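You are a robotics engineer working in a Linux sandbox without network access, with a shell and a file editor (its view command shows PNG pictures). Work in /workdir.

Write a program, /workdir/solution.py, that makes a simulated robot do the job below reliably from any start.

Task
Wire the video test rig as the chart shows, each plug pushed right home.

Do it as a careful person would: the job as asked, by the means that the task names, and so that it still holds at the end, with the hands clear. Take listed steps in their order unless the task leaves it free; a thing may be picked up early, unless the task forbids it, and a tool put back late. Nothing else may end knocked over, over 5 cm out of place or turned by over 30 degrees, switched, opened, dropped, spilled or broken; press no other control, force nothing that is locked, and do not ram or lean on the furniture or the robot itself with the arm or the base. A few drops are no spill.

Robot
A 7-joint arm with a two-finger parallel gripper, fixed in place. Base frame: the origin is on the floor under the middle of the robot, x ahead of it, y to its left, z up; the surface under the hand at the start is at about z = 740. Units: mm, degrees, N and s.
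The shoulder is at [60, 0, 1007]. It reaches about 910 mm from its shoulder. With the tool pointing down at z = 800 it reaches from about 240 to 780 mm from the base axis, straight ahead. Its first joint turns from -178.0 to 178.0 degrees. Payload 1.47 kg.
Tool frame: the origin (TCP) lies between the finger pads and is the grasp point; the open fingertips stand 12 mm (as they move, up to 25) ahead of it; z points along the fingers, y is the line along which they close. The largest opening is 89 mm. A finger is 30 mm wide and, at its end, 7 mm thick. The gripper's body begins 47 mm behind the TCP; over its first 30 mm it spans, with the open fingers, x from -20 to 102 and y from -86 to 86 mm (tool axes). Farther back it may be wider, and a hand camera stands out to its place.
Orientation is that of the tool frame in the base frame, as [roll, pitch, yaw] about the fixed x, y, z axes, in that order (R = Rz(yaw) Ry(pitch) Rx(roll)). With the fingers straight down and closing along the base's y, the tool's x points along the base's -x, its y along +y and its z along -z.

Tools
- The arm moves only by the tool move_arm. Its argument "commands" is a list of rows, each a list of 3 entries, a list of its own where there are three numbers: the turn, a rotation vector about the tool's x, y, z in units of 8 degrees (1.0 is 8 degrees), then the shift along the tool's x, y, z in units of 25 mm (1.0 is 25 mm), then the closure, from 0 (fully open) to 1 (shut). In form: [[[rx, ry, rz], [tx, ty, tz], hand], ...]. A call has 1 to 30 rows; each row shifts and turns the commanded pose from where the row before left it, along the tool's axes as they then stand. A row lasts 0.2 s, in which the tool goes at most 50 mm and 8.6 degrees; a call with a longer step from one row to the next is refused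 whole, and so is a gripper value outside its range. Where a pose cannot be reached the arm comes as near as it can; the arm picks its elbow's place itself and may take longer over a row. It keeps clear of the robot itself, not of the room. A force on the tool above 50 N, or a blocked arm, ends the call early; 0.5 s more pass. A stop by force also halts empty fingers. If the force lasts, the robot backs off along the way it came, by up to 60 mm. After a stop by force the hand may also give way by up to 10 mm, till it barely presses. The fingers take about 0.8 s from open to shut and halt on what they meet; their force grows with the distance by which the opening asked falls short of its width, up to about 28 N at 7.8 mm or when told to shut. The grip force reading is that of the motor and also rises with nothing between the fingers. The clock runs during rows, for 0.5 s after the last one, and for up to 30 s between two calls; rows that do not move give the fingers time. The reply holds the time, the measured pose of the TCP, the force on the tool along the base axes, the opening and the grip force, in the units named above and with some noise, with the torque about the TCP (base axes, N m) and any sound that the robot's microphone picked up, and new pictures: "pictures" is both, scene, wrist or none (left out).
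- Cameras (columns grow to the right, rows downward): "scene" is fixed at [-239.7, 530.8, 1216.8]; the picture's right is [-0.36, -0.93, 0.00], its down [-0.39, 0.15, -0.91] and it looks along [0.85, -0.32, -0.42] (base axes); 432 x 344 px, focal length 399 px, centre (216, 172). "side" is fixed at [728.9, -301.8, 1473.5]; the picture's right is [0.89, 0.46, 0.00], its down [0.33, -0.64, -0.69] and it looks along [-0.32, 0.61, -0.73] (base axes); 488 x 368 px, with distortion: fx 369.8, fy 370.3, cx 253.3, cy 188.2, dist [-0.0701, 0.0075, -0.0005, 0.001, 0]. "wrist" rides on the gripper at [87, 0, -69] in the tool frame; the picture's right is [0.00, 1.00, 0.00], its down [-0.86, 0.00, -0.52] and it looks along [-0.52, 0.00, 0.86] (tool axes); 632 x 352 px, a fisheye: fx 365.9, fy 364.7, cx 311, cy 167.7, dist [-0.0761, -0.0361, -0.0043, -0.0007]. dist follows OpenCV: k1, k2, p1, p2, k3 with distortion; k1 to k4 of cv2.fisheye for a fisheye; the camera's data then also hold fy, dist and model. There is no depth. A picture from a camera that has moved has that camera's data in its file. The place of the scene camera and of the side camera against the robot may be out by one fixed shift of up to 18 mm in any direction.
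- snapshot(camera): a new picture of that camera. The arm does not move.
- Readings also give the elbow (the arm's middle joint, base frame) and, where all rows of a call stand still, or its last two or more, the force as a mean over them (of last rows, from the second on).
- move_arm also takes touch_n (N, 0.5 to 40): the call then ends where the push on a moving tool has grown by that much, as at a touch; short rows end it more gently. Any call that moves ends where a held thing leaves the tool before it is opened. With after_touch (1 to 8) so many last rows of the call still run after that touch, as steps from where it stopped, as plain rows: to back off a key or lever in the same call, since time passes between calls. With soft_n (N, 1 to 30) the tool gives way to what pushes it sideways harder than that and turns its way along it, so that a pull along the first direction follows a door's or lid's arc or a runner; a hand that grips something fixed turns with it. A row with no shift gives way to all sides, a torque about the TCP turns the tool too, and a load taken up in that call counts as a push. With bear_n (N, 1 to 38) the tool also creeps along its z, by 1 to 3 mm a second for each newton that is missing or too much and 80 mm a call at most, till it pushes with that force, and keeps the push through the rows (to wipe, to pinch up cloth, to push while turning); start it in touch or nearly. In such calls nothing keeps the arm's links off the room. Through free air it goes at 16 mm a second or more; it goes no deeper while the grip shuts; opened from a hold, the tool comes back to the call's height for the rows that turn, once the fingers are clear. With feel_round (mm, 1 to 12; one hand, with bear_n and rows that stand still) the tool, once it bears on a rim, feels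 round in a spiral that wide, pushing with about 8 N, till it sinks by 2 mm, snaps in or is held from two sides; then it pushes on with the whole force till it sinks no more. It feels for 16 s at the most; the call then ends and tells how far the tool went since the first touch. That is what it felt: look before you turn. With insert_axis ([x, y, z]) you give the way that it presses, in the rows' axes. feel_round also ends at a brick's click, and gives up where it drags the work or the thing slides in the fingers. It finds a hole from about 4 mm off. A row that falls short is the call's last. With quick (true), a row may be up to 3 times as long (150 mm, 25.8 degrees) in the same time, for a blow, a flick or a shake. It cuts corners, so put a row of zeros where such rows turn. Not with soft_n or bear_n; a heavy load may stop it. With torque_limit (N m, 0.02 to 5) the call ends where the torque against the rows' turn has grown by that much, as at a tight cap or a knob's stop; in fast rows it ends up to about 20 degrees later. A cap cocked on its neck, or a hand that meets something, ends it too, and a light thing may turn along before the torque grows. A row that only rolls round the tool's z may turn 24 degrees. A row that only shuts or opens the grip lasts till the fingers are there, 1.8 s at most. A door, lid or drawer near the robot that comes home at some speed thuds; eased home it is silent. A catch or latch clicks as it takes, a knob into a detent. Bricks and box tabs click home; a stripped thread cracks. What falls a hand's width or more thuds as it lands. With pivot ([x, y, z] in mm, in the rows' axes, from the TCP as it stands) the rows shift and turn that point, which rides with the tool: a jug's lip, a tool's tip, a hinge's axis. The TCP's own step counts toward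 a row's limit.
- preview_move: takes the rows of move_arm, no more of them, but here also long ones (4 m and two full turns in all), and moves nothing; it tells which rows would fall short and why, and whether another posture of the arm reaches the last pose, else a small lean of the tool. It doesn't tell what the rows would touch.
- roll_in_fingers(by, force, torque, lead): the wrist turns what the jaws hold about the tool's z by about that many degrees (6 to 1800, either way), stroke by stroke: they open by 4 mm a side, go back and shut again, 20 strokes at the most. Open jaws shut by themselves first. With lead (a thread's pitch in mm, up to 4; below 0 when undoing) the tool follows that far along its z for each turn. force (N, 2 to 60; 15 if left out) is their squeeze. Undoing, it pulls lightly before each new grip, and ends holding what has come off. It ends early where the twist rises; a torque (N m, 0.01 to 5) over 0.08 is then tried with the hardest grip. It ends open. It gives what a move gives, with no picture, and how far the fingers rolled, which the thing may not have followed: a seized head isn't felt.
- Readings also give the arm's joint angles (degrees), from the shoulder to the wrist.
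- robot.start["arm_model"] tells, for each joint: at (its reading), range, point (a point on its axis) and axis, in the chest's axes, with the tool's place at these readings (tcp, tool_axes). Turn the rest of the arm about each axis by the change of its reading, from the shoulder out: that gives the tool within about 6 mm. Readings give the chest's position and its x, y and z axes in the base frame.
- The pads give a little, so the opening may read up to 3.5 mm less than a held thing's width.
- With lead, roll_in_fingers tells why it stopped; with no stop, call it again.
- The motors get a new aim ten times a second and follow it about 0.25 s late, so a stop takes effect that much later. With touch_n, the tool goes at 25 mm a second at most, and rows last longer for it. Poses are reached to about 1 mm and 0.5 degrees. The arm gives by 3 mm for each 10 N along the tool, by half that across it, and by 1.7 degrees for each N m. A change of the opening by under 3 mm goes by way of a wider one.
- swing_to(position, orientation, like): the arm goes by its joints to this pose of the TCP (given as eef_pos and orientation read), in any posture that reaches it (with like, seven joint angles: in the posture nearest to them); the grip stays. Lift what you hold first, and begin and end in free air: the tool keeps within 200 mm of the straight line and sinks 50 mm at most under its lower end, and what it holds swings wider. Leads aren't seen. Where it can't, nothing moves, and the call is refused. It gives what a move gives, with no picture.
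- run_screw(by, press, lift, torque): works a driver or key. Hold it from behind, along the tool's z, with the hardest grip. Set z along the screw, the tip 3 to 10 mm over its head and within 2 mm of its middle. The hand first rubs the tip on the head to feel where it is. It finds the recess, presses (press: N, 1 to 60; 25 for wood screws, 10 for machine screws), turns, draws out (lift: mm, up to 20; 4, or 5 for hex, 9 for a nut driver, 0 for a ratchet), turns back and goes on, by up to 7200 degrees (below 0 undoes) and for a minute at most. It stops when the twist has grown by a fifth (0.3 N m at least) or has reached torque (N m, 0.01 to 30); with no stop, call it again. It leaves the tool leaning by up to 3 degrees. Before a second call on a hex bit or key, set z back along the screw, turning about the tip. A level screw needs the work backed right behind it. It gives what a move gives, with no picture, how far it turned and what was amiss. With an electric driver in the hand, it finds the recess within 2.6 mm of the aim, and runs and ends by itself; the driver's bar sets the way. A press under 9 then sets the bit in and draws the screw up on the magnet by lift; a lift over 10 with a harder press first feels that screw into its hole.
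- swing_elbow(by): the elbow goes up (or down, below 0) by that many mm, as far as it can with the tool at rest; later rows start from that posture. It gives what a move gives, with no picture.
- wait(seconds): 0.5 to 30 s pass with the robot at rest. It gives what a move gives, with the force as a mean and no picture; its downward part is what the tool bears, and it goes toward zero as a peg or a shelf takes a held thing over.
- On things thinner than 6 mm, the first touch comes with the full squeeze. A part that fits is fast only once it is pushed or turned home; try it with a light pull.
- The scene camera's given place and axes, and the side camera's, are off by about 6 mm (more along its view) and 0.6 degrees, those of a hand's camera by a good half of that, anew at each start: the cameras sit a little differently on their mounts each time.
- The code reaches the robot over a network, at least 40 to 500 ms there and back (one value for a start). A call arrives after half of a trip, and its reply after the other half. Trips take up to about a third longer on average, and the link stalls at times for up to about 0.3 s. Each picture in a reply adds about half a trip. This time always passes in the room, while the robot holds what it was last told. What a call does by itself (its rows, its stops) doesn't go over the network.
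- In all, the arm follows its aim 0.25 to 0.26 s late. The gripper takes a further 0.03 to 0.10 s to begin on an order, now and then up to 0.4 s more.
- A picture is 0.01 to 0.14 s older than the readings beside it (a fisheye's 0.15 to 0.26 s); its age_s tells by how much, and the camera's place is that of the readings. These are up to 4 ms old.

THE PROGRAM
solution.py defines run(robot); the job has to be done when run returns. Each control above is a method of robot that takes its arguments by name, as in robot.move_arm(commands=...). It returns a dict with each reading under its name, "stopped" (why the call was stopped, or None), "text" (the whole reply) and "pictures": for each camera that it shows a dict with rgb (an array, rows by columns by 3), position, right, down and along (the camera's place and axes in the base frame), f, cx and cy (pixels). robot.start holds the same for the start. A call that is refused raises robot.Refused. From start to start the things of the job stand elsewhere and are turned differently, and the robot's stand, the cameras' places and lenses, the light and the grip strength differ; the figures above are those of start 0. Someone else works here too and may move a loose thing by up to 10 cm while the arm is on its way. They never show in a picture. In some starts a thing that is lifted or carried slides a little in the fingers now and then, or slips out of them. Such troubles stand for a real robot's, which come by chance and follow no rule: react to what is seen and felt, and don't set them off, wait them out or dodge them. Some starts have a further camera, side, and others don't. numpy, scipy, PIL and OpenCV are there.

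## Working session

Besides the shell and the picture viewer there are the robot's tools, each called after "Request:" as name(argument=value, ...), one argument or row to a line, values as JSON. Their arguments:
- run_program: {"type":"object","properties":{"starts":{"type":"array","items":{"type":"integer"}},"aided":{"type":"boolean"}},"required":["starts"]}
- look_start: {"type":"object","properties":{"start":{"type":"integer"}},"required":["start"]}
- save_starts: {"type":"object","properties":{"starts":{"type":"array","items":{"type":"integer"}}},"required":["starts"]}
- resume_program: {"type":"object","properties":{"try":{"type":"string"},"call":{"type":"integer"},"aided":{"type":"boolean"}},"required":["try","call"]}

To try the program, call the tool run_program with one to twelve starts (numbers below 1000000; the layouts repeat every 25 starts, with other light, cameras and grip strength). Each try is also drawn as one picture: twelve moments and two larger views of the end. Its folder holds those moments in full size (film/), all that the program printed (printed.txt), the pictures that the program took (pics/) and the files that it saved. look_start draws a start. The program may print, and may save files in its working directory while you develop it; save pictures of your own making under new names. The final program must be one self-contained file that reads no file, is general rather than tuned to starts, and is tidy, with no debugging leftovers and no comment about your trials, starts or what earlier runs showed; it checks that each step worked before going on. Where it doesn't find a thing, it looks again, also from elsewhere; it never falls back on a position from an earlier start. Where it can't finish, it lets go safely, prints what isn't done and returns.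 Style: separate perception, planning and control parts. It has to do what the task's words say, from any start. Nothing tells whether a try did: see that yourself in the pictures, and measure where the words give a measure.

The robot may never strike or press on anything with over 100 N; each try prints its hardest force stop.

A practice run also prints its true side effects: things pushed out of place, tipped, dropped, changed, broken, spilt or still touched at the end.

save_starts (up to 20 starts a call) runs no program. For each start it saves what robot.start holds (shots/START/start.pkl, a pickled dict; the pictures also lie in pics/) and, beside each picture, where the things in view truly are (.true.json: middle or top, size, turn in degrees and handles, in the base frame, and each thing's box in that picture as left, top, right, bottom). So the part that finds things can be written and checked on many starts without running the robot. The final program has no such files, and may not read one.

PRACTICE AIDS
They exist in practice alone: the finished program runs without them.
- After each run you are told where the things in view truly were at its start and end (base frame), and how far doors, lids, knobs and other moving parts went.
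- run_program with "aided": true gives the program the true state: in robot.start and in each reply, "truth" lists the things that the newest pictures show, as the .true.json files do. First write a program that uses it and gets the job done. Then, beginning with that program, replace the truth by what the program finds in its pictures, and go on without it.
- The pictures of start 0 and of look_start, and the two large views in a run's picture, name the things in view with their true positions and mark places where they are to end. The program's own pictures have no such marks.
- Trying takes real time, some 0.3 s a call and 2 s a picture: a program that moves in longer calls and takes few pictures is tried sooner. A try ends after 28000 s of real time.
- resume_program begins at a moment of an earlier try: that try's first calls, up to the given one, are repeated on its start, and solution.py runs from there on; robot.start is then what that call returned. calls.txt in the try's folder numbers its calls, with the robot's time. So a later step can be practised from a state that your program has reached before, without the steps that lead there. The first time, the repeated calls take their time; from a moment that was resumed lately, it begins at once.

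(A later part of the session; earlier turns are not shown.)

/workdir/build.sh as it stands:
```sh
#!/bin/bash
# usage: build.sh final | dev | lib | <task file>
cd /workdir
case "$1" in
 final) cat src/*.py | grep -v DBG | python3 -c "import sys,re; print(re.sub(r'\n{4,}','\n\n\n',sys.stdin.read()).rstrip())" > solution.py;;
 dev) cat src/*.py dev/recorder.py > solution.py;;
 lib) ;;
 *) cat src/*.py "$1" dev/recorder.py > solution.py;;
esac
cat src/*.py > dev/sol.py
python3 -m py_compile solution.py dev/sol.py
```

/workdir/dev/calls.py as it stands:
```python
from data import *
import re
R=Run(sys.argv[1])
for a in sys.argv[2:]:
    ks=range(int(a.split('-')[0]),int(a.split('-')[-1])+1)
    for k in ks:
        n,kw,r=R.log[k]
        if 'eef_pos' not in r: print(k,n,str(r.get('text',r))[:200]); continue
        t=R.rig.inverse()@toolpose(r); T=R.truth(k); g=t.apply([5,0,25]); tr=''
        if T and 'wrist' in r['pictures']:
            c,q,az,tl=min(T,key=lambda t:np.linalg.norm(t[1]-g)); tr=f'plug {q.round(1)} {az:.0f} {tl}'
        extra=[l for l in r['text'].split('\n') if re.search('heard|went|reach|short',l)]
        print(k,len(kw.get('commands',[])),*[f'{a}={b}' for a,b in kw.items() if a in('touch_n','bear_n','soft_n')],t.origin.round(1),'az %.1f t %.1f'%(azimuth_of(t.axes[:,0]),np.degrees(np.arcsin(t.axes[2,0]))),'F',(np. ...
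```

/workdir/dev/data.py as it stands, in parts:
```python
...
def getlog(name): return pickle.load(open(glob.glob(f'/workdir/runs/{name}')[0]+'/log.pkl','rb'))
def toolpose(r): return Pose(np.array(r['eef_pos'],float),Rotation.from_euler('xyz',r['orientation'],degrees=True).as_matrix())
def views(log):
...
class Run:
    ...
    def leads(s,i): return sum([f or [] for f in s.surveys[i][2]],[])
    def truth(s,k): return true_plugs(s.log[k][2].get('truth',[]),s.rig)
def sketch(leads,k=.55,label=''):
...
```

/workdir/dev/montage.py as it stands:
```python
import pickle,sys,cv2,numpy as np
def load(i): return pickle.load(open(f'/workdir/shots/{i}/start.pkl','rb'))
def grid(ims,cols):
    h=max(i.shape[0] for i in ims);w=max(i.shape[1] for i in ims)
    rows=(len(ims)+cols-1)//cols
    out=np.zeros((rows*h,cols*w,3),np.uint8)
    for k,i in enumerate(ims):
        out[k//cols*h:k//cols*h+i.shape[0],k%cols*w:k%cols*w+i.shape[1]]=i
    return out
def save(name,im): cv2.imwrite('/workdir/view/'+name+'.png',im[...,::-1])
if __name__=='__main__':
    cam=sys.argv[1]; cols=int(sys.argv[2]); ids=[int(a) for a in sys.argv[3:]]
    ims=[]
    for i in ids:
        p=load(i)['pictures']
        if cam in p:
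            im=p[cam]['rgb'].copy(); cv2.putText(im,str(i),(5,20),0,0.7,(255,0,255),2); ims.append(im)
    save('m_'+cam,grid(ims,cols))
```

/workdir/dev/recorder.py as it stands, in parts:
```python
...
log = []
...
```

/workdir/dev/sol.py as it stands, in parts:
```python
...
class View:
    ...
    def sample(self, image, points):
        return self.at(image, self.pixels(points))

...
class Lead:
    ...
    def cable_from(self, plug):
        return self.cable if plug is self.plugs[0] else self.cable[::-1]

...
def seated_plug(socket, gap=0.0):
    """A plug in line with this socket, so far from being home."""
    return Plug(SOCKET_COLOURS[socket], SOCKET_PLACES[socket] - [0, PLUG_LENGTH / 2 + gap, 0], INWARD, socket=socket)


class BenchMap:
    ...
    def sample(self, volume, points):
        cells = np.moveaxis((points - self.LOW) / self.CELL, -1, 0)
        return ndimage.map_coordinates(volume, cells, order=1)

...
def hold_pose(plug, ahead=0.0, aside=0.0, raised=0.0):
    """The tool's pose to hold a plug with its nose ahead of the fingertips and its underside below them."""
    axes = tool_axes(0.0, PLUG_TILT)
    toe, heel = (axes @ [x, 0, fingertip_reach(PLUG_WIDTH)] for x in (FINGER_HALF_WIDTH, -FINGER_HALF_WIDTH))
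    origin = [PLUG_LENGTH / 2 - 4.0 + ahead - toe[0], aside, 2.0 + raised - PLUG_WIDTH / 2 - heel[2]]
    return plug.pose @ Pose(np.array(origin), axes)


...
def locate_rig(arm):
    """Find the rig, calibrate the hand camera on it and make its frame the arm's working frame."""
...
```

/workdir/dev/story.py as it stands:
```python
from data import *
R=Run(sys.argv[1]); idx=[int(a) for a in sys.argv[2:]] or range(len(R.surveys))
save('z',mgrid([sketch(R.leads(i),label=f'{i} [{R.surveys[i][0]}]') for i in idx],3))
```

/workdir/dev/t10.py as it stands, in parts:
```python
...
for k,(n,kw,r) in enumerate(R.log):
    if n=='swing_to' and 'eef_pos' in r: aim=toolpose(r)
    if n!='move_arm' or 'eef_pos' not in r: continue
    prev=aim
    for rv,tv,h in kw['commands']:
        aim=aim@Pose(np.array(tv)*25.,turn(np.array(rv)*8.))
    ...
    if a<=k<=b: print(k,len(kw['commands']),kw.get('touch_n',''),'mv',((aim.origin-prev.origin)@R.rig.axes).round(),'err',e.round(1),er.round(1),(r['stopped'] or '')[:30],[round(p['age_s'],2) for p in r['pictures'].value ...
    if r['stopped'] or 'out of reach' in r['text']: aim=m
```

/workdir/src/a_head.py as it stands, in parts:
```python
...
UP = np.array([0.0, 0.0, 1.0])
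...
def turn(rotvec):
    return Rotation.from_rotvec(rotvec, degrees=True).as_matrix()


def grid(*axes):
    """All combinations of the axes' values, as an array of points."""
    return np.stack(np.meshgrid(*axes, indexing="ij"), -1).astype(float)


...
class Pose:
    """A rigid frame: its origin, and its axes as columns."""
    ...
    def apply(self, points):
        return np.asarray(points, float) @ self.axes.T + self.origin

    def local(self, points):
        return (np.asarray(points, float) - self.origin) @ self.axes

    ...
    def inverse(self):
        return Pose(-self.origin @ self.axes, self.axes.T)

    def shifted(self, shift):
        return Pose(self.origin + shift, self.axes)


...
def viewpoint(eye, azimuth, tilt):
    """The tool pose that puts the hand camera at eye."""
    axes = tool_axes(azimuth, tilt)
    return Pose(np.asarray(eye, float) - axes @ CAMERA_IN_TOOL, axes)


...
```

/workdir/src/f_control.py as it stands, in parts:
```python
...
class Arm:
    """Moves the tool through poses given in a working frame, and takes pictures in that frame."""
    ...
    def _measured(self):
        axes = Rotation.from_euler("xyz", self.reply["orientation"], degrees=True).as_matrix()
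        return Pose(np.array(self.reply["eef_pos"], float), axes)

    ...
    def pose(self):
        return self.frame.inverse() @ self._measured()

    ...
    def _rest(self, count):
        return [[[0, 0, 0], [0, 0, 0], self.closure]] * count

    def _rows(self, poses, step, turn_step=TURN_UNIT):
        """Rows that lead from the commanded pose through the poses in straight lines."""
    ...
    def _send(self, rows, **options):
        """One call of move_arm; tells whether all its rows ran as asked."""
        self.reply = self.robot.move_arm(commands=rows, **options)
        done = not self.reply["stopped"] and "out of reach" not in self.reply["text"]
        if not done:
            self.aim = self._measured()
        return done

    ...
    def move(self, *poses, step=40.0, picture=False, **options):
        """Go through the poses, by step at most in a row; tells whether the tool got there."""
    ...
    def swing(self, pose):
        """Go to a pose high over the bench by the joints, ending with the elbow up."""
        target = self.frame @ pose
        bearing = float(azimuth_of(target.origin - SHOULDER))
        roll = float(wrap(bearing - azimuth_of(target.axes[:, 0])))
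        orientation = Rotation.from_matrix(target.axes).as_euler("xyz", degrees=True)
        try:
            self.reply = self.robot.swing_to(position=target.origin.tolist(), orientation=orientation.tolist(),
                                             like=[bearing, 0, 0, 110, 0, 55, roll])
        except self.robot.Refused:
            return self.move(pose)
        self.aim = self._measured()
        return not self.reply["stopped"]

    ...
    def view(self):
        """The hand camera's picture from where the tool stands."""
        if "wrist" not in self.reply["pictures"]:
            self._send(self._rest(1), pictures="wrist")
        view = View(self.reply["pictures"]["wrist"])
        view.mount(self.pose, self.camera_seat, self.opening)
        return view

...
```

```bash
cd /workdir/dev && cat > t11.py <<'E'
from data import *
for name in sys.argv[1:]:
  R=Run(name)
  for mode in (0,1,2):
    aim=toolpose(R.log[0][2]); E=[]
    for k,(n,kw,r) in enumerate(R.log):
        if n=='swing_to' and 'eef_pos' in r: aim=toolpose(r) if mode==0 else Pose(np.array(kw['position']),Rotation.from_euler('xyz',kw['orientation'],degrees=True).as_matrix())
        if n!='move_arm' or 'eef_pos' not in r: continue
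        path=[aim]
        for rv,tv,h in kw['commands']:
            aim=aim@Pose(np.array(tv)*25.,turn(np.array(rv)*8.)); path.append(aim)
        m=toolpose(r); e=(m.origin-aim.origin)@R.rig.axes
        if r['stopped'] or 'out of reach' in r['text']:
            import re
            mm=re.search(r'row (\d+)',r['stopped'] or '')
            if mode==0 or not mm: aim=m
            else:
                j=int(mm.group(1)); a,b=path[j-1],path[j]; d=b.origin-a.origin; d/=np.linalg.norm(d)+1e-9
                aim=Pose(a.origin+d*((m.origin-a.origin)@d),b.axes if mode==1 else m.axes)
        elif R.rig.local(m.origin)[2]>120: E.append((k,*e))
    E=np.array(E); print(name,mode,*[E[(E[:,0]>=a)&(E[:,0]<a+70),1:].mean(0).round(1) for a in range(0,int(E[-1,0])-20,70)])
  import collections; print(collections.Counter(re.sub(r'[\d.]+','#',r['stopped']) for n,kw,r in R.log if r.get('stopped')))
E
python3 t11.py 010_start11 010_start9 010_start10 010_start12
```

```text
010_start11 0 [ 0.3 -0.6 -0.4] [ 0.3  0.3 -0.2] [0.8 0.7 0.2] [-0.7 -1.5 -0.4] [-0.1 -3.7 -0.9] [ 2.  -3.8 -0.1]
010_start11 1 [ 0.7 -0.5 -0.1] [ 1.7 -6.1 -0.6] [ 2.  -4.   0.6] [ 0.2 -1.4  1.4] [ 1.  -2.7  1.1] [ 3.2 -2.8  2. ]
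010_start11 2 [ 0.4 -0.5 -0.4] [ 1.3 -7.2 -2.1] [ 1.8 -4.7 -0.3] [ 0.2 -2.3  0.7] [ 0.9 -3.7  0.3] [ 3.1 -3.8  1. ]
Counter({"stopped in row #: the force on the tool changed by as much as was asked; the commanded pose now lies on the row's line, as far along as the tool got": 9})
010_start9 0 [-0.2 -0.2 -0.3] [ 1.1  0.2 -0.1] [ 0.2 -1.3  1. ] [ 0.1 -0.8  0.1] [-1.3 -0.9 -0.5] [-0.1  0.2 -0.5] [ 1.4 -1.2 -0.6]
010_start9 1 [ 0.3 -0.7 -0.5] [ 2.1 -2.  -0.9] [2.9 4.  0.3] [3.4 2.8 0.9] [1.2 0.9 0.3] [0.7 0.2 0. ] [ 2.5 -1.4  0.4]
010_start9 2 [ 0.1 -1.1 -0.9] [ 1.6 -4.7 -2.3] [ 1.6 -1.3 -1. ] [ 3.  -2.  -1.1] [ 0.9 -1.7 -1.1] [ 0.4  0.1 -0.2] [ 2.  -2.   0.1]
Counter({"stopped in row #: the force on the tool changed by as much as was asked; the commanded pose now lies on the row's line, as far along as the tool got": 12})
010_start10 0 [ 0.3 -0.   0.3] [0.4 0.  0.2] [ 0.3 -0.1  0.4] [ 0.7  0.2 -0.1] [ 0.1 -0.2  0.1] [-0.   0.7 -0.2] [ 0.6  0.6 -0.7]
010_start10 1 [ 0.3 -0.6  0.1] [ 1.9 -3.3  0.1] [1.  0.3 0.6] [ 0.7 -2.7  1.6] [ 0.4 -0.   0.3] [ 0.7  0.1 -0. ] [ 1.9 -2.   1. ]
010_start10 2 [ 0.3 -0.6  0. ] [ 2.6 -3.4 -0.7] [ 1.2 -0.5  0.2] [ 0.9 -4.1  0.5] [ 0.2 -0.2  0.1] [ 0.6  0.1 -0.1] [ 1.2 -2.6 -0.4]
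Counter({"stopped in row #: the force on the tool changed by as much as was asked; the commanded pose now lies on the row's line, as far along as the tool got": 28})
010_start12 0 [-0.3  0.1  0.5] [-0.1  0.1 -0.1] [ 0.6 -0.4 -0.1] [ 0.6 -0.2  0.6] [ 0.2 -0.2 -0.6] [ 0.   0.9 -0.2] [-0.   1.2  2.6]
010_start12 1 [ 0.2 -0.2  0.5] [ 0.2 -2.5  0.1] [ 1.  -4.8 -0.2] [ 1.7 -1.9  0.6] [ 0.3 -0.5 -0.1] [ 0.3 -0.8  0.4] [1.2 0.7 2.6]
010_start12 2 [ 0.2 -0.2  0.5] [ 0.3 -2.4  0.1] [ 0.8 -6.  -0.5] [ 1.1 -2.2 -0.2] [ 0.2 -0.6 -0.2] [ 0.2 -1.4 -0.1] [1.2 0.7 2.6]
Counter({"stopped in row #: the force on the tool changed by as much as was asked; the commanded pose now lies on the row's line, as far along as the tool got": 20})
```

```bash
cd /workdir/dev && python3 story.py 010_start12 0 2 4 6 8 9 10 11 12 13 14 15 17 18 19 20 21 22
```

```text
(no output)
```

View /workdir/view/z.png

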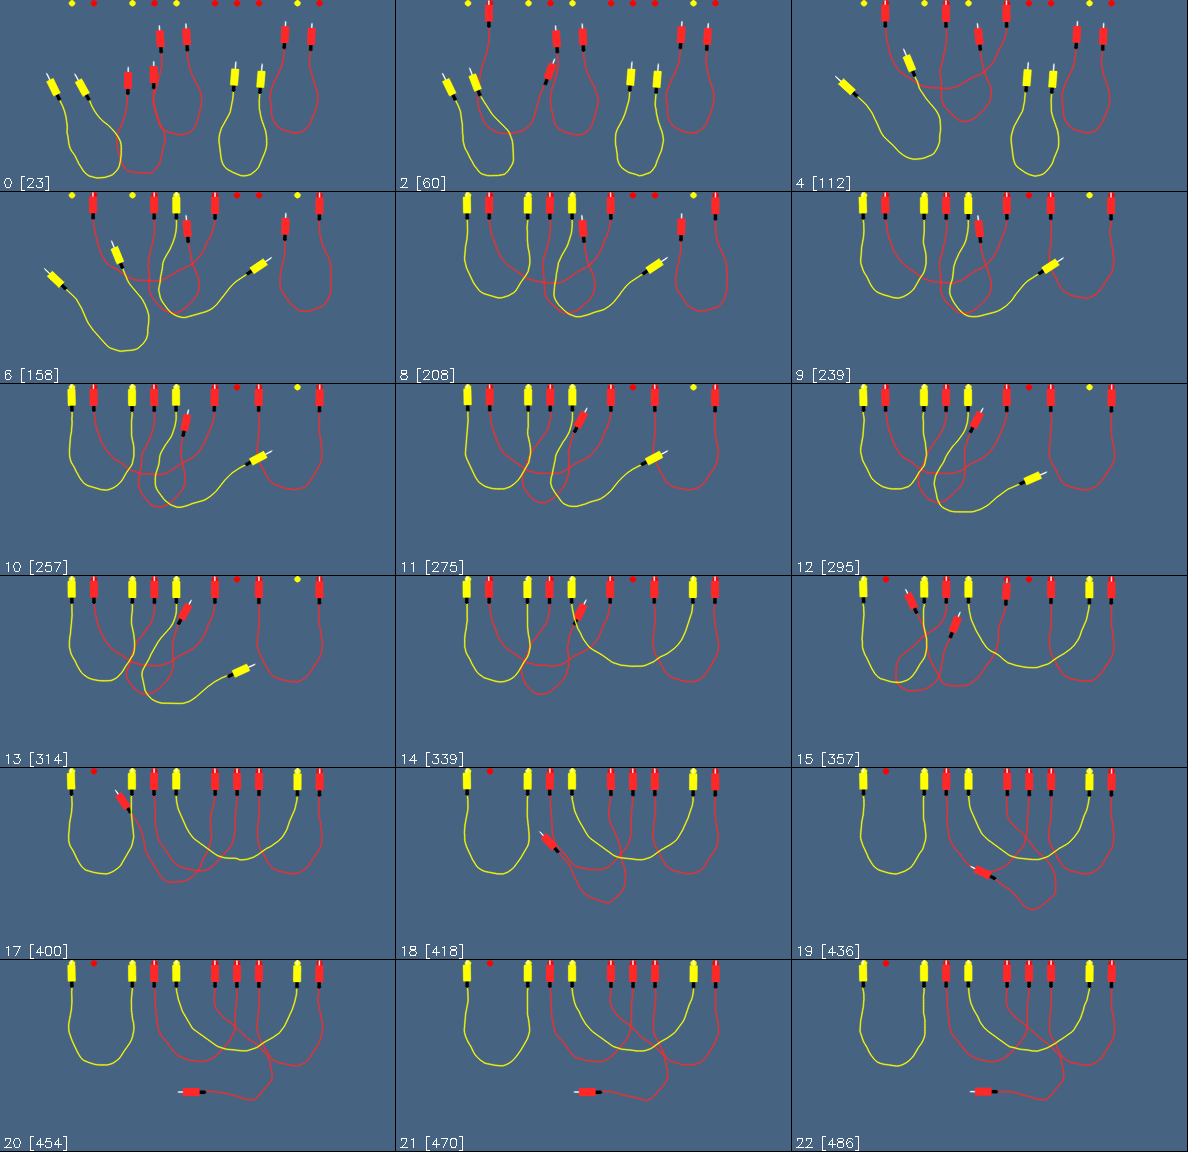

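```bash
cd /workdir/dev && python3 - <<'E'
from data import *
ims=[]
for name,idx in (('010_start7',[0,4,8,9,10,11,12,13,14]),('010_start10',[0,4,7,13,14,15,16,17,18])):
    R=Run(name); ims+=[sketch(R.leads(i),label=f'{name[4:]} {i} [{R.surveys[i][0]}]') for i in idx]
save('z',mgrid(ims,3))
E
grep -v trace ../runs/010_start7/out.txt | awk -F'[][]' '$2>=238 && $2<=345' | cut -c1-140
```

```text
[238] DBG gaps 0:0.5 1:0.3 2:0.5 3:0.3 5:0.8 6:0.8 7:0.5 8:1.0 9:0.8
[238] DBG draw_out Y [ 326.1 -104.2    9.2] az 47.1 p -11.0
[239] DBG drag [ 294.57 -138.4    29.01] -1.8 [ -6.78 -99.77   0.  ]
[245] DBG pinch 3.2 [0.87 0.17 1.35] [-0.13  0.02 -0.17]
[256] DBG gaps 0:0.7 1:0.5 2:0.9 3:0.6 5:0.5 6:0.4 7:0.5 8:0.9 9:0.7
[257] DBG plug_in Y [ 337.1 -182.5   14.1] az -16.1 p -32.9 -> 4
[259] DBG close Y [ 337.2 -183.9   11.2] az -15.6 p -12.5 0.95
[259] DBG grasp [-0. -0.  2.] 24 2.4 32
[263] DBG hold 13.1 [-1.4 -0.1] [-0.06  0.03 -0.26]
[265] DBG carried [-0.   0.1] 13.1 [ 0.35 -0.35  0.2 ]
[267] DBG probe 0 0 [ -0.69 -13.7   -2.54] [-0.07 -0.35  0.  ] 0.1
[269] DBG probe 0 2 [ -0.58 -10.59   2.66] [-0.   -0.85  0.6 ] 0.1
[271] DBG push False [189.98  -5.09  40.97] [-0.42 -0.99 -1.8 ] True [-0.4 -0.1]
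[273] DBG probe 0 -2 [  0.64 -13.54  -1.24] [ 0.57 -1.27  0.7 ] -0.0
[275] DBG probe 1.8 1 [  0.03 -11.09   2.11] [ 0.07 -0.35 -1.1 ] -0.0
[277] DBG push False [190.53  -4.75  39.81] [ 0.14  0.71 -2.8 ] True [-0.8 -0.5]
[279] DBG probe -1.8 1 [ 0.04 -9.76  0.66] [ 0.99  1.27 -2.5 ] -0.5
[280] DBG push False [190.22  -5.7   40.41] [ 2.97 -0.85 -3.4 ] True [-0.5 -0.5]
[282] DBG probe 1.8 -1 [ 0.18 -9.66  0.81] [-0.28 -0.42 -0.4 ] -0.6
[283] DBG push False [190.16  -5.3   40.26] [ 0.35 -1.34 -0.9 ] True [-0.6 -0.5]
[285] DBG probe -1.8 -1 [ -0.23 -11.17   0.45] [ 1.98 -0.   -0.2 ] -0.7
[287] DBG probe 0 4 [ -2.06 -13.65   3.36] [ 0.71 -1.27  0.1 ] -0.5
[289] DBG probe 0 -4 [  0.13 -13.65  -4.49] [ 0.92 -1.34 -0.4 ] -0.6
[291] DBG probe 0 6 [  1.09 -13.64   6.71] [-0.78 -1.63 -0.3 ] -0.6
[293] DBG probe 1.8 3 [  0.18 -11.81   0.86] [-1.48  0.92 -2.6 ] -0.5
[295] DBG probe -1.8 3 [ -1.2  -13.59   5.36] [ 0.35 -1.49  1.7 ] -0.7
[297] DBG probe 1.8 -3 [  2.11 -13.47  -2.64] [-0.28 -0.99  0.6 ] -0.6
[299] DBG probe -1.8 -3 [ -1.37 -13.54  -3.94] [-0.85 -0.28 -0.2 ] -0.6
[301] DBG probe 0 -6 [ -0.33 -13.81  -5.89] [ 0.07 -0.78  0.3 ] -0.6
[305] Looking again: the pin did not find the hole.
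[317] DBG gaps 0:0.7 1:0.4 2:0.6 3:0.8 5:1.1 6:1.1 7:0.4 8:1.0 9:0.7
[317] DBG draw_out Y [226.8 -77.2  13.9] az 116.5 p -32.1
[318] DBG drag [ 230.47 -126.32   59.83] 10.1 [-14.5   98.94   0.  ]
[324] DBG pinch 3.1 [ 1.62 -0.71 -0.37] [ 0.16 -0.01 -0.24]
[335] DBG gaps 0:0.7 1:0.4 2:0.6 3:1.0 5:1.0 6:1.1 7:0.7 8:1.3 9:1.0
[335] DBG draw_out Y [214.9 -28.7  10.1] az 144.0 p -14.9
[336] DBG drag [261.33 -58.2   85.09] 12.6 [ 37.45 -64.98   0.  ]
[342] DBG pinch 0.0 [ 0.85  0.1  -0.12] [-0.05  0.12 -0.06]
[342] Looking again: the fingers shut to 0.0 mm, which is not a cable's width.
```

View /workdir/view/z.png

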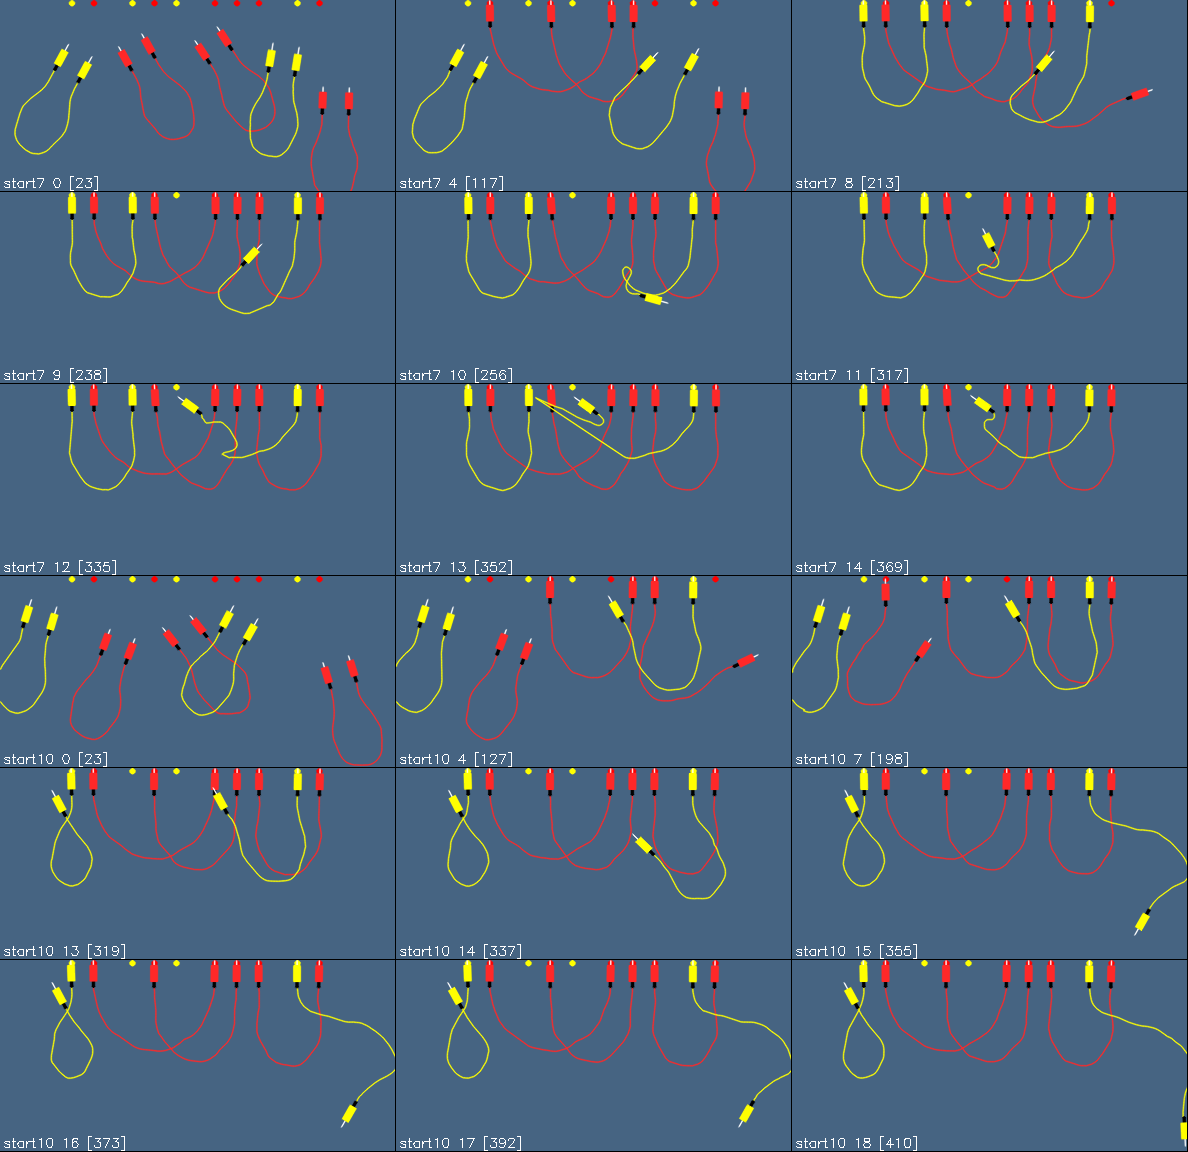

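```bash
cd /workdir/dev && python3 calls.py 010_start7 258-259 263 265 267 269-271 275-277 279-280 | cut -c1-150; python3 - <<'E'
from data import *
rows=[]
for name in ('010_start8','010_start13','010_start9'):
    R=Run(name)
    for l in R.leads(-1):
        for p in l.plugs:
            c=l.cable_from(p); rows.append(c[:26:2,2])
print(np.median(rows,0).round(1)); print(np.percentile(rows,10,0).round(1)); print(np.percentile(rows,90,0).round(1))
E
```

```text
258 15 [ 336.2 -136.7  112.3] az -15.6 t 25.2 F [-0.5 -0.1 -0.9] o 88.2 plug [ 337.3 -184.6   10.7] -17 67  
259 3 [ 316. -207.  112.] az -15.6 t 25.2 F [-0.5 -1.1  0.6] o 88.2 plug [ 337.3 -184.6   10.7] -17 67  
263 1 [ 329.4 -180.8   37.8] az -15.3 t 12.7 F [-0.1  0.  -0.3] o 13.1 plug [ 337.3 -183.2   11.7] -16 66  
265 20 [188.8 -59.6  62.6] az 90.6 t 25.2 F [ 0.4 -0.4  0.2] o 13.1 plug [189.3 -45.6  38.7] 89 79  
267 10 touch_n=5 [189.6 -41.8  63.3] az 90.6 t 25.1 F [-0.1 -0.4  0. ] o 13.1 plug [190.1 -28.   39.7] 90 78 stopped in row 6: the force on the tool c
269 10 touch_n=5 [189.5 -38.7  68.5] az 90.1 t 25.1 F [-0.  -0.8  0.6] o 13.1 plug [189.3 -24.4  44.7] 89 79 stopped in row 8: the force on the tool c
270 1 [189.1 -40.2  66.1] az 90.0 t 28.5 F [-0.5 -0.4 -1.8] o 13.1   
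271 19 touch_n=22.0 [190.1 -34.6  65.2] az 90.0 t 28.3 F [-0.4 -1.  -1.8] o 13.1 plug [190.1 -19.5  42.7] 90 83 stopped in row 15: the force on the to
275 10 touch_n=5 [190.  -39.3  67.8] az 90.0 t 25.4 F [ 0.1 -0.4 -1.1] o 13.1 plug [190.1 -25.1  44.7] 90 80 stopped in row 5: the force on the tool c
276 1 [190.1 -40.5  65.9] az 89.9 t 27.8 F [-0.7 -0.3  1.6] o 13.1   
277 20 touch_n=22.0 [191.  -34.   64.4] az 90.0 t 27.6 F [ 0.1  0.7 -2.8] o 13.1 plug [190.8 -18.8  42.7] 91 84 stopped in row 19: the force on the to
279 10 touch_n=5 [189.9 -37.8  66.6] az 89.8 t 24.9 F [ 1.   1.3 -2.5] o 13.1 plug [190.1 -23.7  43.7] 90 81 stopped in row 9: the force on the tool c
280 18 touch_n=22.0 [190.  -33.7  66.4] az 89.6 t 24.8 F [ 3.  -0.8 -3.4] o 13.1 plug [189.4 -20.2  43.7] 90 81 stopped in row 17: the force on the to
[41.6 40.1 37.5 35.  32.1 29.4 27.1 24.7 22.6 19.8 16.8 14.2 11.4]
[40.4 38.3 34.8 32.3 29.  26.5 23.7 21.7 18.6 15.9 14.1 10.4  7.5]
[42.8 42.2 38.7 36.5 34.  31.5 29.3 27.8 24.8 23.6 22.3 20.  17.1]
```

```bash
cd /workdir/dev && cat > t12.py <<'E'
from data import *
import re
for d in sorted(glob.glob(f'/workdir/runs/{sys.argv[1]}*')):
    name=d.split('/')[-1]; R=Run(name); L=open(d+'/out.txt').read().split('\n'); cur=None
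    for l in L:
        m=re.match(r'\[(\d+)\] DBG close (\w) \[(.*)\] az (\S+) p (\S+) (\S+)',l)
        if m:
            k=int(m[1]); c=np.array(m[3].split(),float); T=R.truth(k); col,q,az,tl=min(T,key=lambda t:np.linalg.norm(t[1]-c)); tl=90 if tl is None else tl
            cur=[name[4:],k,m[2],'dxyz',(c-q).round(1),'z',round(q[2],1),'p est %s true %d'%(m[5],tl-90)]; n=0; tp=tl-90; ep=float(m[5])
        m=re.match(r'\[(\d+)\] DBG carried',l)
        if m and cur:
            k=int(m[1]); t=R.rig.inverse()@toolpose(R.log[k][2]); col,q,az,tl=min(R.truth(k),key=lambda x:np.linalg.norm(x[1]-t.apply([5,0,25]))); tl=90 if tl is None else tl; cur+=['carried p',tl-90]; cp=tl-90
        if 'DBG probe' in l: n+=1
        if 'DBG push ' in l and cur: cur.append(l.split()[3][0])
        if 'DBG gaps' in l and cur:
            if n>1 or abs(tp)>3 or abs(ep)>4: print(*cur,'probes',n)
            cur=None
E
python3 t12.py 010
```

```text
start10 51 R dxyz [ 0.7 -0.5  0. ] z 7.6 p est -1.9 true -2 carried p -3 T probes 2
start10 76 R dxyz [-0.4 -0.4 -0.4] z 6.6 p est -0.3 true 0 carried p 0 T probes 5
start10 153 R dxyz [0.9 1.  6.1] z 6.6 p est 2.6 true 0 carried p 0 F probes 4
start10 270 Y dxyz [-0.1 -0.1  1.5] z 6.6 p est 3.0 true 0 carried p 0 T probes 2
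start10 297 R dxyz [ 0.1 -0.1  1.6] z 6.6 p est 4.3 true 0 carried p -1 T probes 1
start10 445 Y dxyz [-0.3 -1.4  1.2] z 6.6 p est 5.5 true 0 carried p -6 T probes 8
start11 65 R dxyz [ 0.9 -0.9 -3.2] z 6.4 p est 2.2 true 0 carried p 1 T probes 2
start11 107 R dxyz [0.3 1.1 4.5] z 6.4 p est 1.8 true 0 carried p 0 T probes 2
start11 221 Y dxyz [ 0.5 -1.2  0.3] z 6.4 p est -5.9 true 0 carried p 0 T probes 1
start12 88 R dxyz [ 0.9 -0.2 -1.4] z 6.1 p est 1.8 true 0 carried p 0 T probes 3
start12 184 Y dxyz [-0.1 -1.  -0. ] z 7.1 p est 2.5 true -3 carried p -3 T probes 2
start12 211 R dxyz [-0.2 -0.4  2.8] z 6.1 p est 1.3 true 0 carried p 1 T probes 5
start12 376 R dxyz [0.7 0.3 2.8] z 6.1 p est 1.5 true 0 carried p 0 T probes 2
start13 51 R dxyz [ 0.5 -1.1 -1.7] z 6.0 p est 2.0 true 0 carried p 0 T probes 2
start13 190 Y dxyz [-0.5  0.9  2.5] z 8.0 p est -6.0 true -6 carried p 0 T probes 1
start5 214 Y dxyz [-0.  -1.2 -0.1] z 7.3 p est -0.3 true -5 carried p -5 T probes 1
start5 345 R dxyz [-0.4  0.9  2.8] z 9.3 p est 0.6 true -9 carried p -8 T probes 8
start7 168 Y dxyz [ 2.2 -0.9  2.6] z 5.7 p est 2.3 true 0 carried p 0 T probes 2
start7 216 R dxyz [-0.  -0.5 -0.3] z 5.7 p est -5.6 true 0 carried p -1 T probes 1
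start7 259 Y dxyz [-0.1  0.7  0.5] z 10.7 p est -12.5 true -23 carried p -11 F F F F probes 15
start8 168 R dxyz [-0.   1.1  4.4] z 6.1 p est 1.8 true 0 carried p 0 T probes 2
start8 221 Y dxyz [-0.  -0.8  0.1] z 6.1 p est 4.5 true 0 carried p 0 T probes 1
start8 246 Y dxyz [ 0.1 -0.4  0.9] z 6.1 p est -0.4 true 0 carried p 0 T probes 2
start9 49 R dxyz [-0.1 -0.   3.6] z 6.1 p est 3.1 true 0 carried p 0 T probes 2
start9 190 Y dxyz [ 0.2 -1.2 -2.5] z 6.1 p est 1.6 true 0 carried p 0 T probes 2
start9 238 R dxyz [-0.3 -1.6 -5.3] z 6.1 p est -5.7 true 0 carried p 0 T probes 1
```

```bash
cd /workdir && cat > dev/task_settle.py <<'E'


def run(robot):
    arm = Arm(robot)
    locate_rig(arm)
    rng = np.random.default_rng(0)
    for rest in (1, 2, 4, 7):
      for step in (40, 20):
        D = []
        for x in (120, 300, 200):
            target = viewpoint([x, -60, 220], 90, 25)
            arm._send(arm._rows([target], step) + arm._rest(rest), pictures="wrist"); arm.aim = arm.frame @ target
            a, va = arm.pose, arm.view()
            arm._send(arm._rest(10), pictures="wrist")
            b, vb = arm.pose, arm.view()
            P = grid(np.arange(x - 60, x + 60, .5), np.arange(-40, 20, .5), [40])[:, :, 0]
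            ia, ib = (v.sample(v.rgb.mean(-1), P) for v in (va, vb))
            M = np.eye(2, 3, dtype=np.float32)
            cv2.findTransformECC(ia, ib, M, cv2.MOTION_TRANSLATION)
            D.append((np.linalg.norm(b.origin - a.origin), np.linalg.norm(M[:, 2]) / 2))
        print("rest", rest, "step", step, "reading moved", np.array(D)[:, 0], "picture error", np.array(D)[:, 1])
    for i in range(8):
        target = hold_pose(seated_plug(int(rng.integers(10)), 30))
        arm.move(target.shifted(60 * UP)); arm.move(target, step=18)
        E = [np.linalg.norm(arm.pose.origin - target.origin)]
        arm._send(arm._rest(5)); E.append(np.linalg.norm(arm.pose.origin - target.origin))
        for _ in range(3):
            arm.aim = Pose(arm._measured().origin, arm.aim.axes)
            arm.move(target)
            E.append(np.linalg.norm(arm.pose.origin - target.origin))
        arm.move(target.shifted([0, 6, 0]), step=1.5, touch_n=5)
        print("correct", np.array(E), "then", arm.pose.origin - target.origin)
        arm.move(target.shifted(60 * UP))
E
./build.sh dev/task_settle.py
```

```text
(no output)
```

Request:
run_program(
  starts=[11,10],
  aided=true,
)

```text
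start 11: the program ran to its end; ended at 266 s after 124 calls; force stops 0; side effects: none; picture: runs/011_start11/film.png
truly, at the start (base frame, mm): yellow video lead middle [357.0, 264.0, 743.0]; yellow video plug middle [436.0, 343.0, 746.0], turned -57.0 degrees; yellow video plug middle [462.0, 303.0, 746.0], turned -57.0 degrees; red power lead middle [476.0, 163.0, 743.0]; red power plug middle [533.0, 256.0, 746.0], turned -44.0 degrees; red power plug middle [567.0, 222.0, 746.0], turned -44.0 degrees; red power lead middle [566.0, 72.0, 743.0]; red power plug middle [601.0, 175.0, 746.0], turned -31.0 degrees; red power plug middle [642.0, 150.0, 746.0], turned -31.0 degrees; yellow video lead middle [581.0, -19.0, 744.0]; yellow video plug middle [629.0, 82.0, 747.0], turned -38.0 degrees; yellow video plug middle [667.0, 51.0, 746.0], turned -38.0 degrees; red power lead middle [607.0, -127.0, 741.0]; red power plug middle [660.0, -32.0, 746.0], turned -42.0 degrees; red power plug middle [695.0, -65.0, 746.0], turned -42.0 degrees
truly, at the end (base frame, mm): yellow video lead middle [357.0, 264.0, 743.0]; yellow video plug middle [436.0, 343.0, 746.0], turned -57.0 degrees; yellow video plug middle [462.0, 303.0, 746.0], turned -57.0 degrees; red power lead middle [476.0, 163.0, 743.0]; red power plug middle [533.0, 256.0, 746.0], turned -44.0 degrees; red power plug middle [567.0, 222.0, 746.0], turned -44.0 degrees; red power lead middle [566.0, 72.0, 743.0]; red power plug middle [601.0, 175.0, 746.0], turned -31.0 degrees; red power plug middle [642.0, 150.0, 746.0], turned -31.0 degrees; yellow video lead middle [581.0, -19.0, 744.0]; yellow video plug middle [629.0, 82.0, 747.0], turned -38.0 degrees; yellow video plug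 middle [667.0, 51.0, 746.0], turned -38.0 degrees; red power lead middle [607.0, -127.0, 741.0]; red power plug middle [660.0, -32.0, 746.0], turned -42.0 degrees; red power plug middle [695.0, -65.0, 746.0], turned -42.0 degrees; wiring chart middle [828.0, 398.0, 873.0], turned -38.0 degrees
correct [2.16 1.93 1.25 1.4  0.37] then [0.37 5.58 0.86]

start 10: the program ran to its end; ended at 228 s after 124 calls; force stops 0; side effects: none; picture: runs/011_start10/film.png
truly, at the start (base frame, mm): yellow video lead middle [214.0, 374.0, 743.0]; yellow video plug middle [298.0, 447.0, 746.0], turned -62.0 degrees; yellow video plug middle [321.0, 404.0, 746.0], turned -62.0 degrees; red power lead middle [275.0, 243.0, 743.0]; red power plug middle [361.0, 309.0, 746.0], turned -65.0 degrees; red power plug middle [381.0, 265.0, 746.0], turned -65.0 degrees; red power lead middle [457.0, 115.0, 746.0]; red power plug middle [450.0, 230.0, 747.0], turned -8.0 degrees; red power plug middle [501.0, 210.0, 747.0], turned -7.0 degrees; yellow video lead middle [451.0, 128.0, 743.0]; yellow video plug middle [547.0, 183.0, 746.0], turned -72.0 degrees; yellow video plug middle [561.0, 137.0, 746.0], turned -74.0 degrees; red power lead middle [571.0, -121.0, 743.0]; red power plug middle [602.0, -16.0, 746.0], turned -30.0 degrees; red power plug middle [644.0, -40.0, 746.0], turned -30.0 degrees
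truly, at the end (base frame, mm): yellow video lead middle [214.0, 374.0, 743.0]; yellow video plug middle [298.0, 447.0, 746.0], turned -62.0 degrees; yellow video plug middle [321.0, 404.0, 746.0], turned -62.0 degrees; red power lead middle [275.0, 243.0, 743.0]; red power plug middle [361.0, 309.0, 746.0], turned -65.0 degrees; red power plug middle [381.0, 265.0, 746.0], turned -65.0 degrees; red power lead middle [457.0, 115.0, 746.0]; red power plug middle [450.0, 230.0, 747.0], turned -8.0 degrees; red power plug middle [501.0, 210.0, 747.0], turned -7.0 degrees; yellow video lead middle [451.0, 128.0, 743.0]; yellow video plug middle [547.0, 183.0, 746.0], turned -72.0 degrees; yellow video plug middle [561.0, 137.0, 746.0], turned -74.0 degrees; red power lead middle [571.0, -121.0, 743.0]; red power plug middle [602.0, -16.0, 746.0], turned -30.0 degrees; red power plug middle [644.0, -40.0, 746.0], turned -30.0 degrees; wiring chart middle [784.0, 360.0, 873.0], turned -43.0 degrees
correct [2.38 2.5  0.63 0.63 0.6 ] then [-0.    5.27  0.06]
```

```bash
cd /workdir && cat runs/011*/out.txt
```

```text
[12] DBG rig [394.51 430.46 739.07] 44.963874779130435 [ 85.39   2.65 -71.97] 0.1096715915655011
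[18] rest 1 step 40 reading moved [0.28 0.3  0.14] picture error [0.34 1.05 1.1 ]
[24] rest 1 step 20 reading moved [0.22 0.33 0.2 ] picture error [0.51 0.66 0.34]
[30] rest 2 step 40 reading moved [0.22 0.22 0.1 ] picture error [0.16 0.26 0.13]
[36] rest 2 step 20 reading moved [0.1  0.1  0.14] picture error [0.11 0.04 0.08]
[42] rest 4 step 40 reading moved [0. 0. 0.] picture error [0.1  0.05 0.07]
[48] rest 4 step 20 reading moved [0.14 0.   0.  ] picture error [0.09 0.01 0.08]
[54] rest 7 step 40 reading moved [0.1 0.  0. ] picture error [0.02 0.01 0.01]
[60] rest 7 step 20 reading moved [0.  0.1 0.1] picture error [0.02 0.09 0.08]
[67] correct [2.27 2.27 1.13 0.88 0.87] then [-1.08  5.32 -0.74]
[75] correct [2.16 1.67 0.52 0.63 0.54] then [ 0.31  5.82 -0.34]
[83] correct [0.77 0.72 1.33 1.51 0.79] then [0.   6.07 0.06]
[91] correct [1.41 1.32 0.9  0.82 0.95] then [-0.19  5.7   0.26]
[99] correct [0.54 0.46 0.46 0.28 0.57] then [-0.02  5.58  0.06]
[107] correct [2.03 1.52 0.52 1.27 0.48] then [-0.36  5.48 -1.14]
[115] correct [0.56 0.54 0.54 1.36 0.8 ] then [ 0.14  4.57 -0.04]
[123] correct [2.38 2.5  0.63 0.63 0.6 ] then [-0.    5.27  0.06]
[12] DBG rig [500.65 395.18 739.77] 45.0825722938019 [ 88.24  -1.08 -70.2 ] 0.13793540021258366
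[18] rest 1 step 40 reading moved [0.44 0.32 0.51] picture error [1.24 0.06 1.13]
[24] rest 1 step 20 reading moved [0.57 0.24 0.37] picture error [0.8  0.27 0.47]
[30] rest 2 step 40 reading moved [0.14 0.22 0.14] picture error [0.2  0.75 0.32]
[36] rest 2 step 20 reading moved [0.17 0.1  0.1 ] picture error [0.28 0.08 0.09]
[42] rest 4 step 40 reading moved [0.  0.  0.1] picture error [0.24 0.35 0.08]
[48] rest 4 step 20 reading moved [0.1 0.1 0.1] picture error [0.21 0.1  0.26]
[54] rest 7 step 40 reading moved [0. 0. 0.] picture error [0.02 0.01 0.02]
[60] rest 7 step 20 reading moved [0.  0.1 0. ] picture error [0.02 0.03 0.01]
[67] correct [4.08 3.75 1.51 0.91 1.31] then [-0.99  6.34  0.16]
[75] correct [2.16 2.07 0.63 1.59 1.3 ] then [1.11 7.2  1.26]
[83] correct [2.05 2.13 0.18 0.13 1.33] then [ 1.51  6.97 -1.24]
[91] correct [1.35 1.38 0.87 0.89 0.82] then [-0.38  5.64  0.56]
[99] correct [1.63 1.28 0.51 0.37 0.37] then [-0.5   5.58  0.46]
[107] correct [1.29 1.42 1.26 0.48 1.23] then [-0.62  5.16  0.26]
[115] correct [1.53 1.   0.83 1.01 1.15] then [-0.55  6.64  0.56]
[123] correct [2.16 1.93 1.25 1.4  0.37] then [0.37 5.58 0.86]
```

```bash
cd /workdir/dev && cat > t13.py <<'E'
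from data import *
import re
for d in sum([sorted(glob.glob(f'/workdir/runs/{a}*')) for a in sys.argv[1:]],[]):
    name=d.split('/')[-1]; R=Run(name); L=open(d+'/out.txt').read().split('\n'); out=[]
    def rel(k):
        t=R.rig.inverse()@toolpose(R.log[k][2]); col,q,az,tl=min(R.truth(k),key=lambda x:np.linalg.norm(x[1]-t.apply([5,0,25]))); return t.local(q),(90 if tl is None else tl)-90-np.degrees(np.arcsin(t.axes[2,0]))
    for l in L:
        m=re.match(r'\[(\d+)\] DBG (\w+)',l)
        if not m: continue
        k=int(m[1])
        if m[2]=='hold': a=rel(k)
        if m[2]=='carried':
            b=rel(k)
            if np.linalg.norm(a[0]-b[0])>1.6 or abs(a[1]-b[1])>2.5: out.append(f'slide@{k} {(b[0]-a[0]).round(1)} {b[1]-a[1]:.0f}deg')
    # jumps while the tool is high
    known=[]
    for k,(n,kw,r) in enumerate(R.log):
        if 'eef_pos' not in r: continue
        if r['eef_pos'][2]<835 or r['opening']<16: known=[]; continue
        if 'wrist' not in r['pictures']: continue
        for t in r.get('truth',[]):
            if 'plug' in t['name'] and not any(np.linalg.norm(np.array(t['centre'])-c)<6 for c in known): known.append(np.array(t['centre']))
        if len(known)>10: out.append(f'jump@{k}'); known=[]
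    ch={tuple(t['centre']) for n,kw,r in R.log for t in r.get('truth',[]) if 'chart' in t['name']}
    print(name,out,len(ch))
E
python3 t13.py 010 009; python3 - <<'E'
from data import *
ims=[]
for name,idx in (('010_start5',[0,3,5,7,8,9,10,11,12,14,15,16,17,18,19]),):
    R=Run(name); ims+=[sketch(R.leads(i),label=f'{name[4:]} {i} [{R.surveys[i][0]}]') for i in idx]
save('z',mgrid(ims,3))
E
```

```text
010_start10 [] 1
010_start11 [] 1
010_start12 ['slide@69 [-0.2 -0.5  0.3] 3deg'] 1
010_start13 [] 1
010_start5 [] 1
010_start7 [] 1
010_start8 [] 1
010_start9 [] 1
009_start25 [] 1
```

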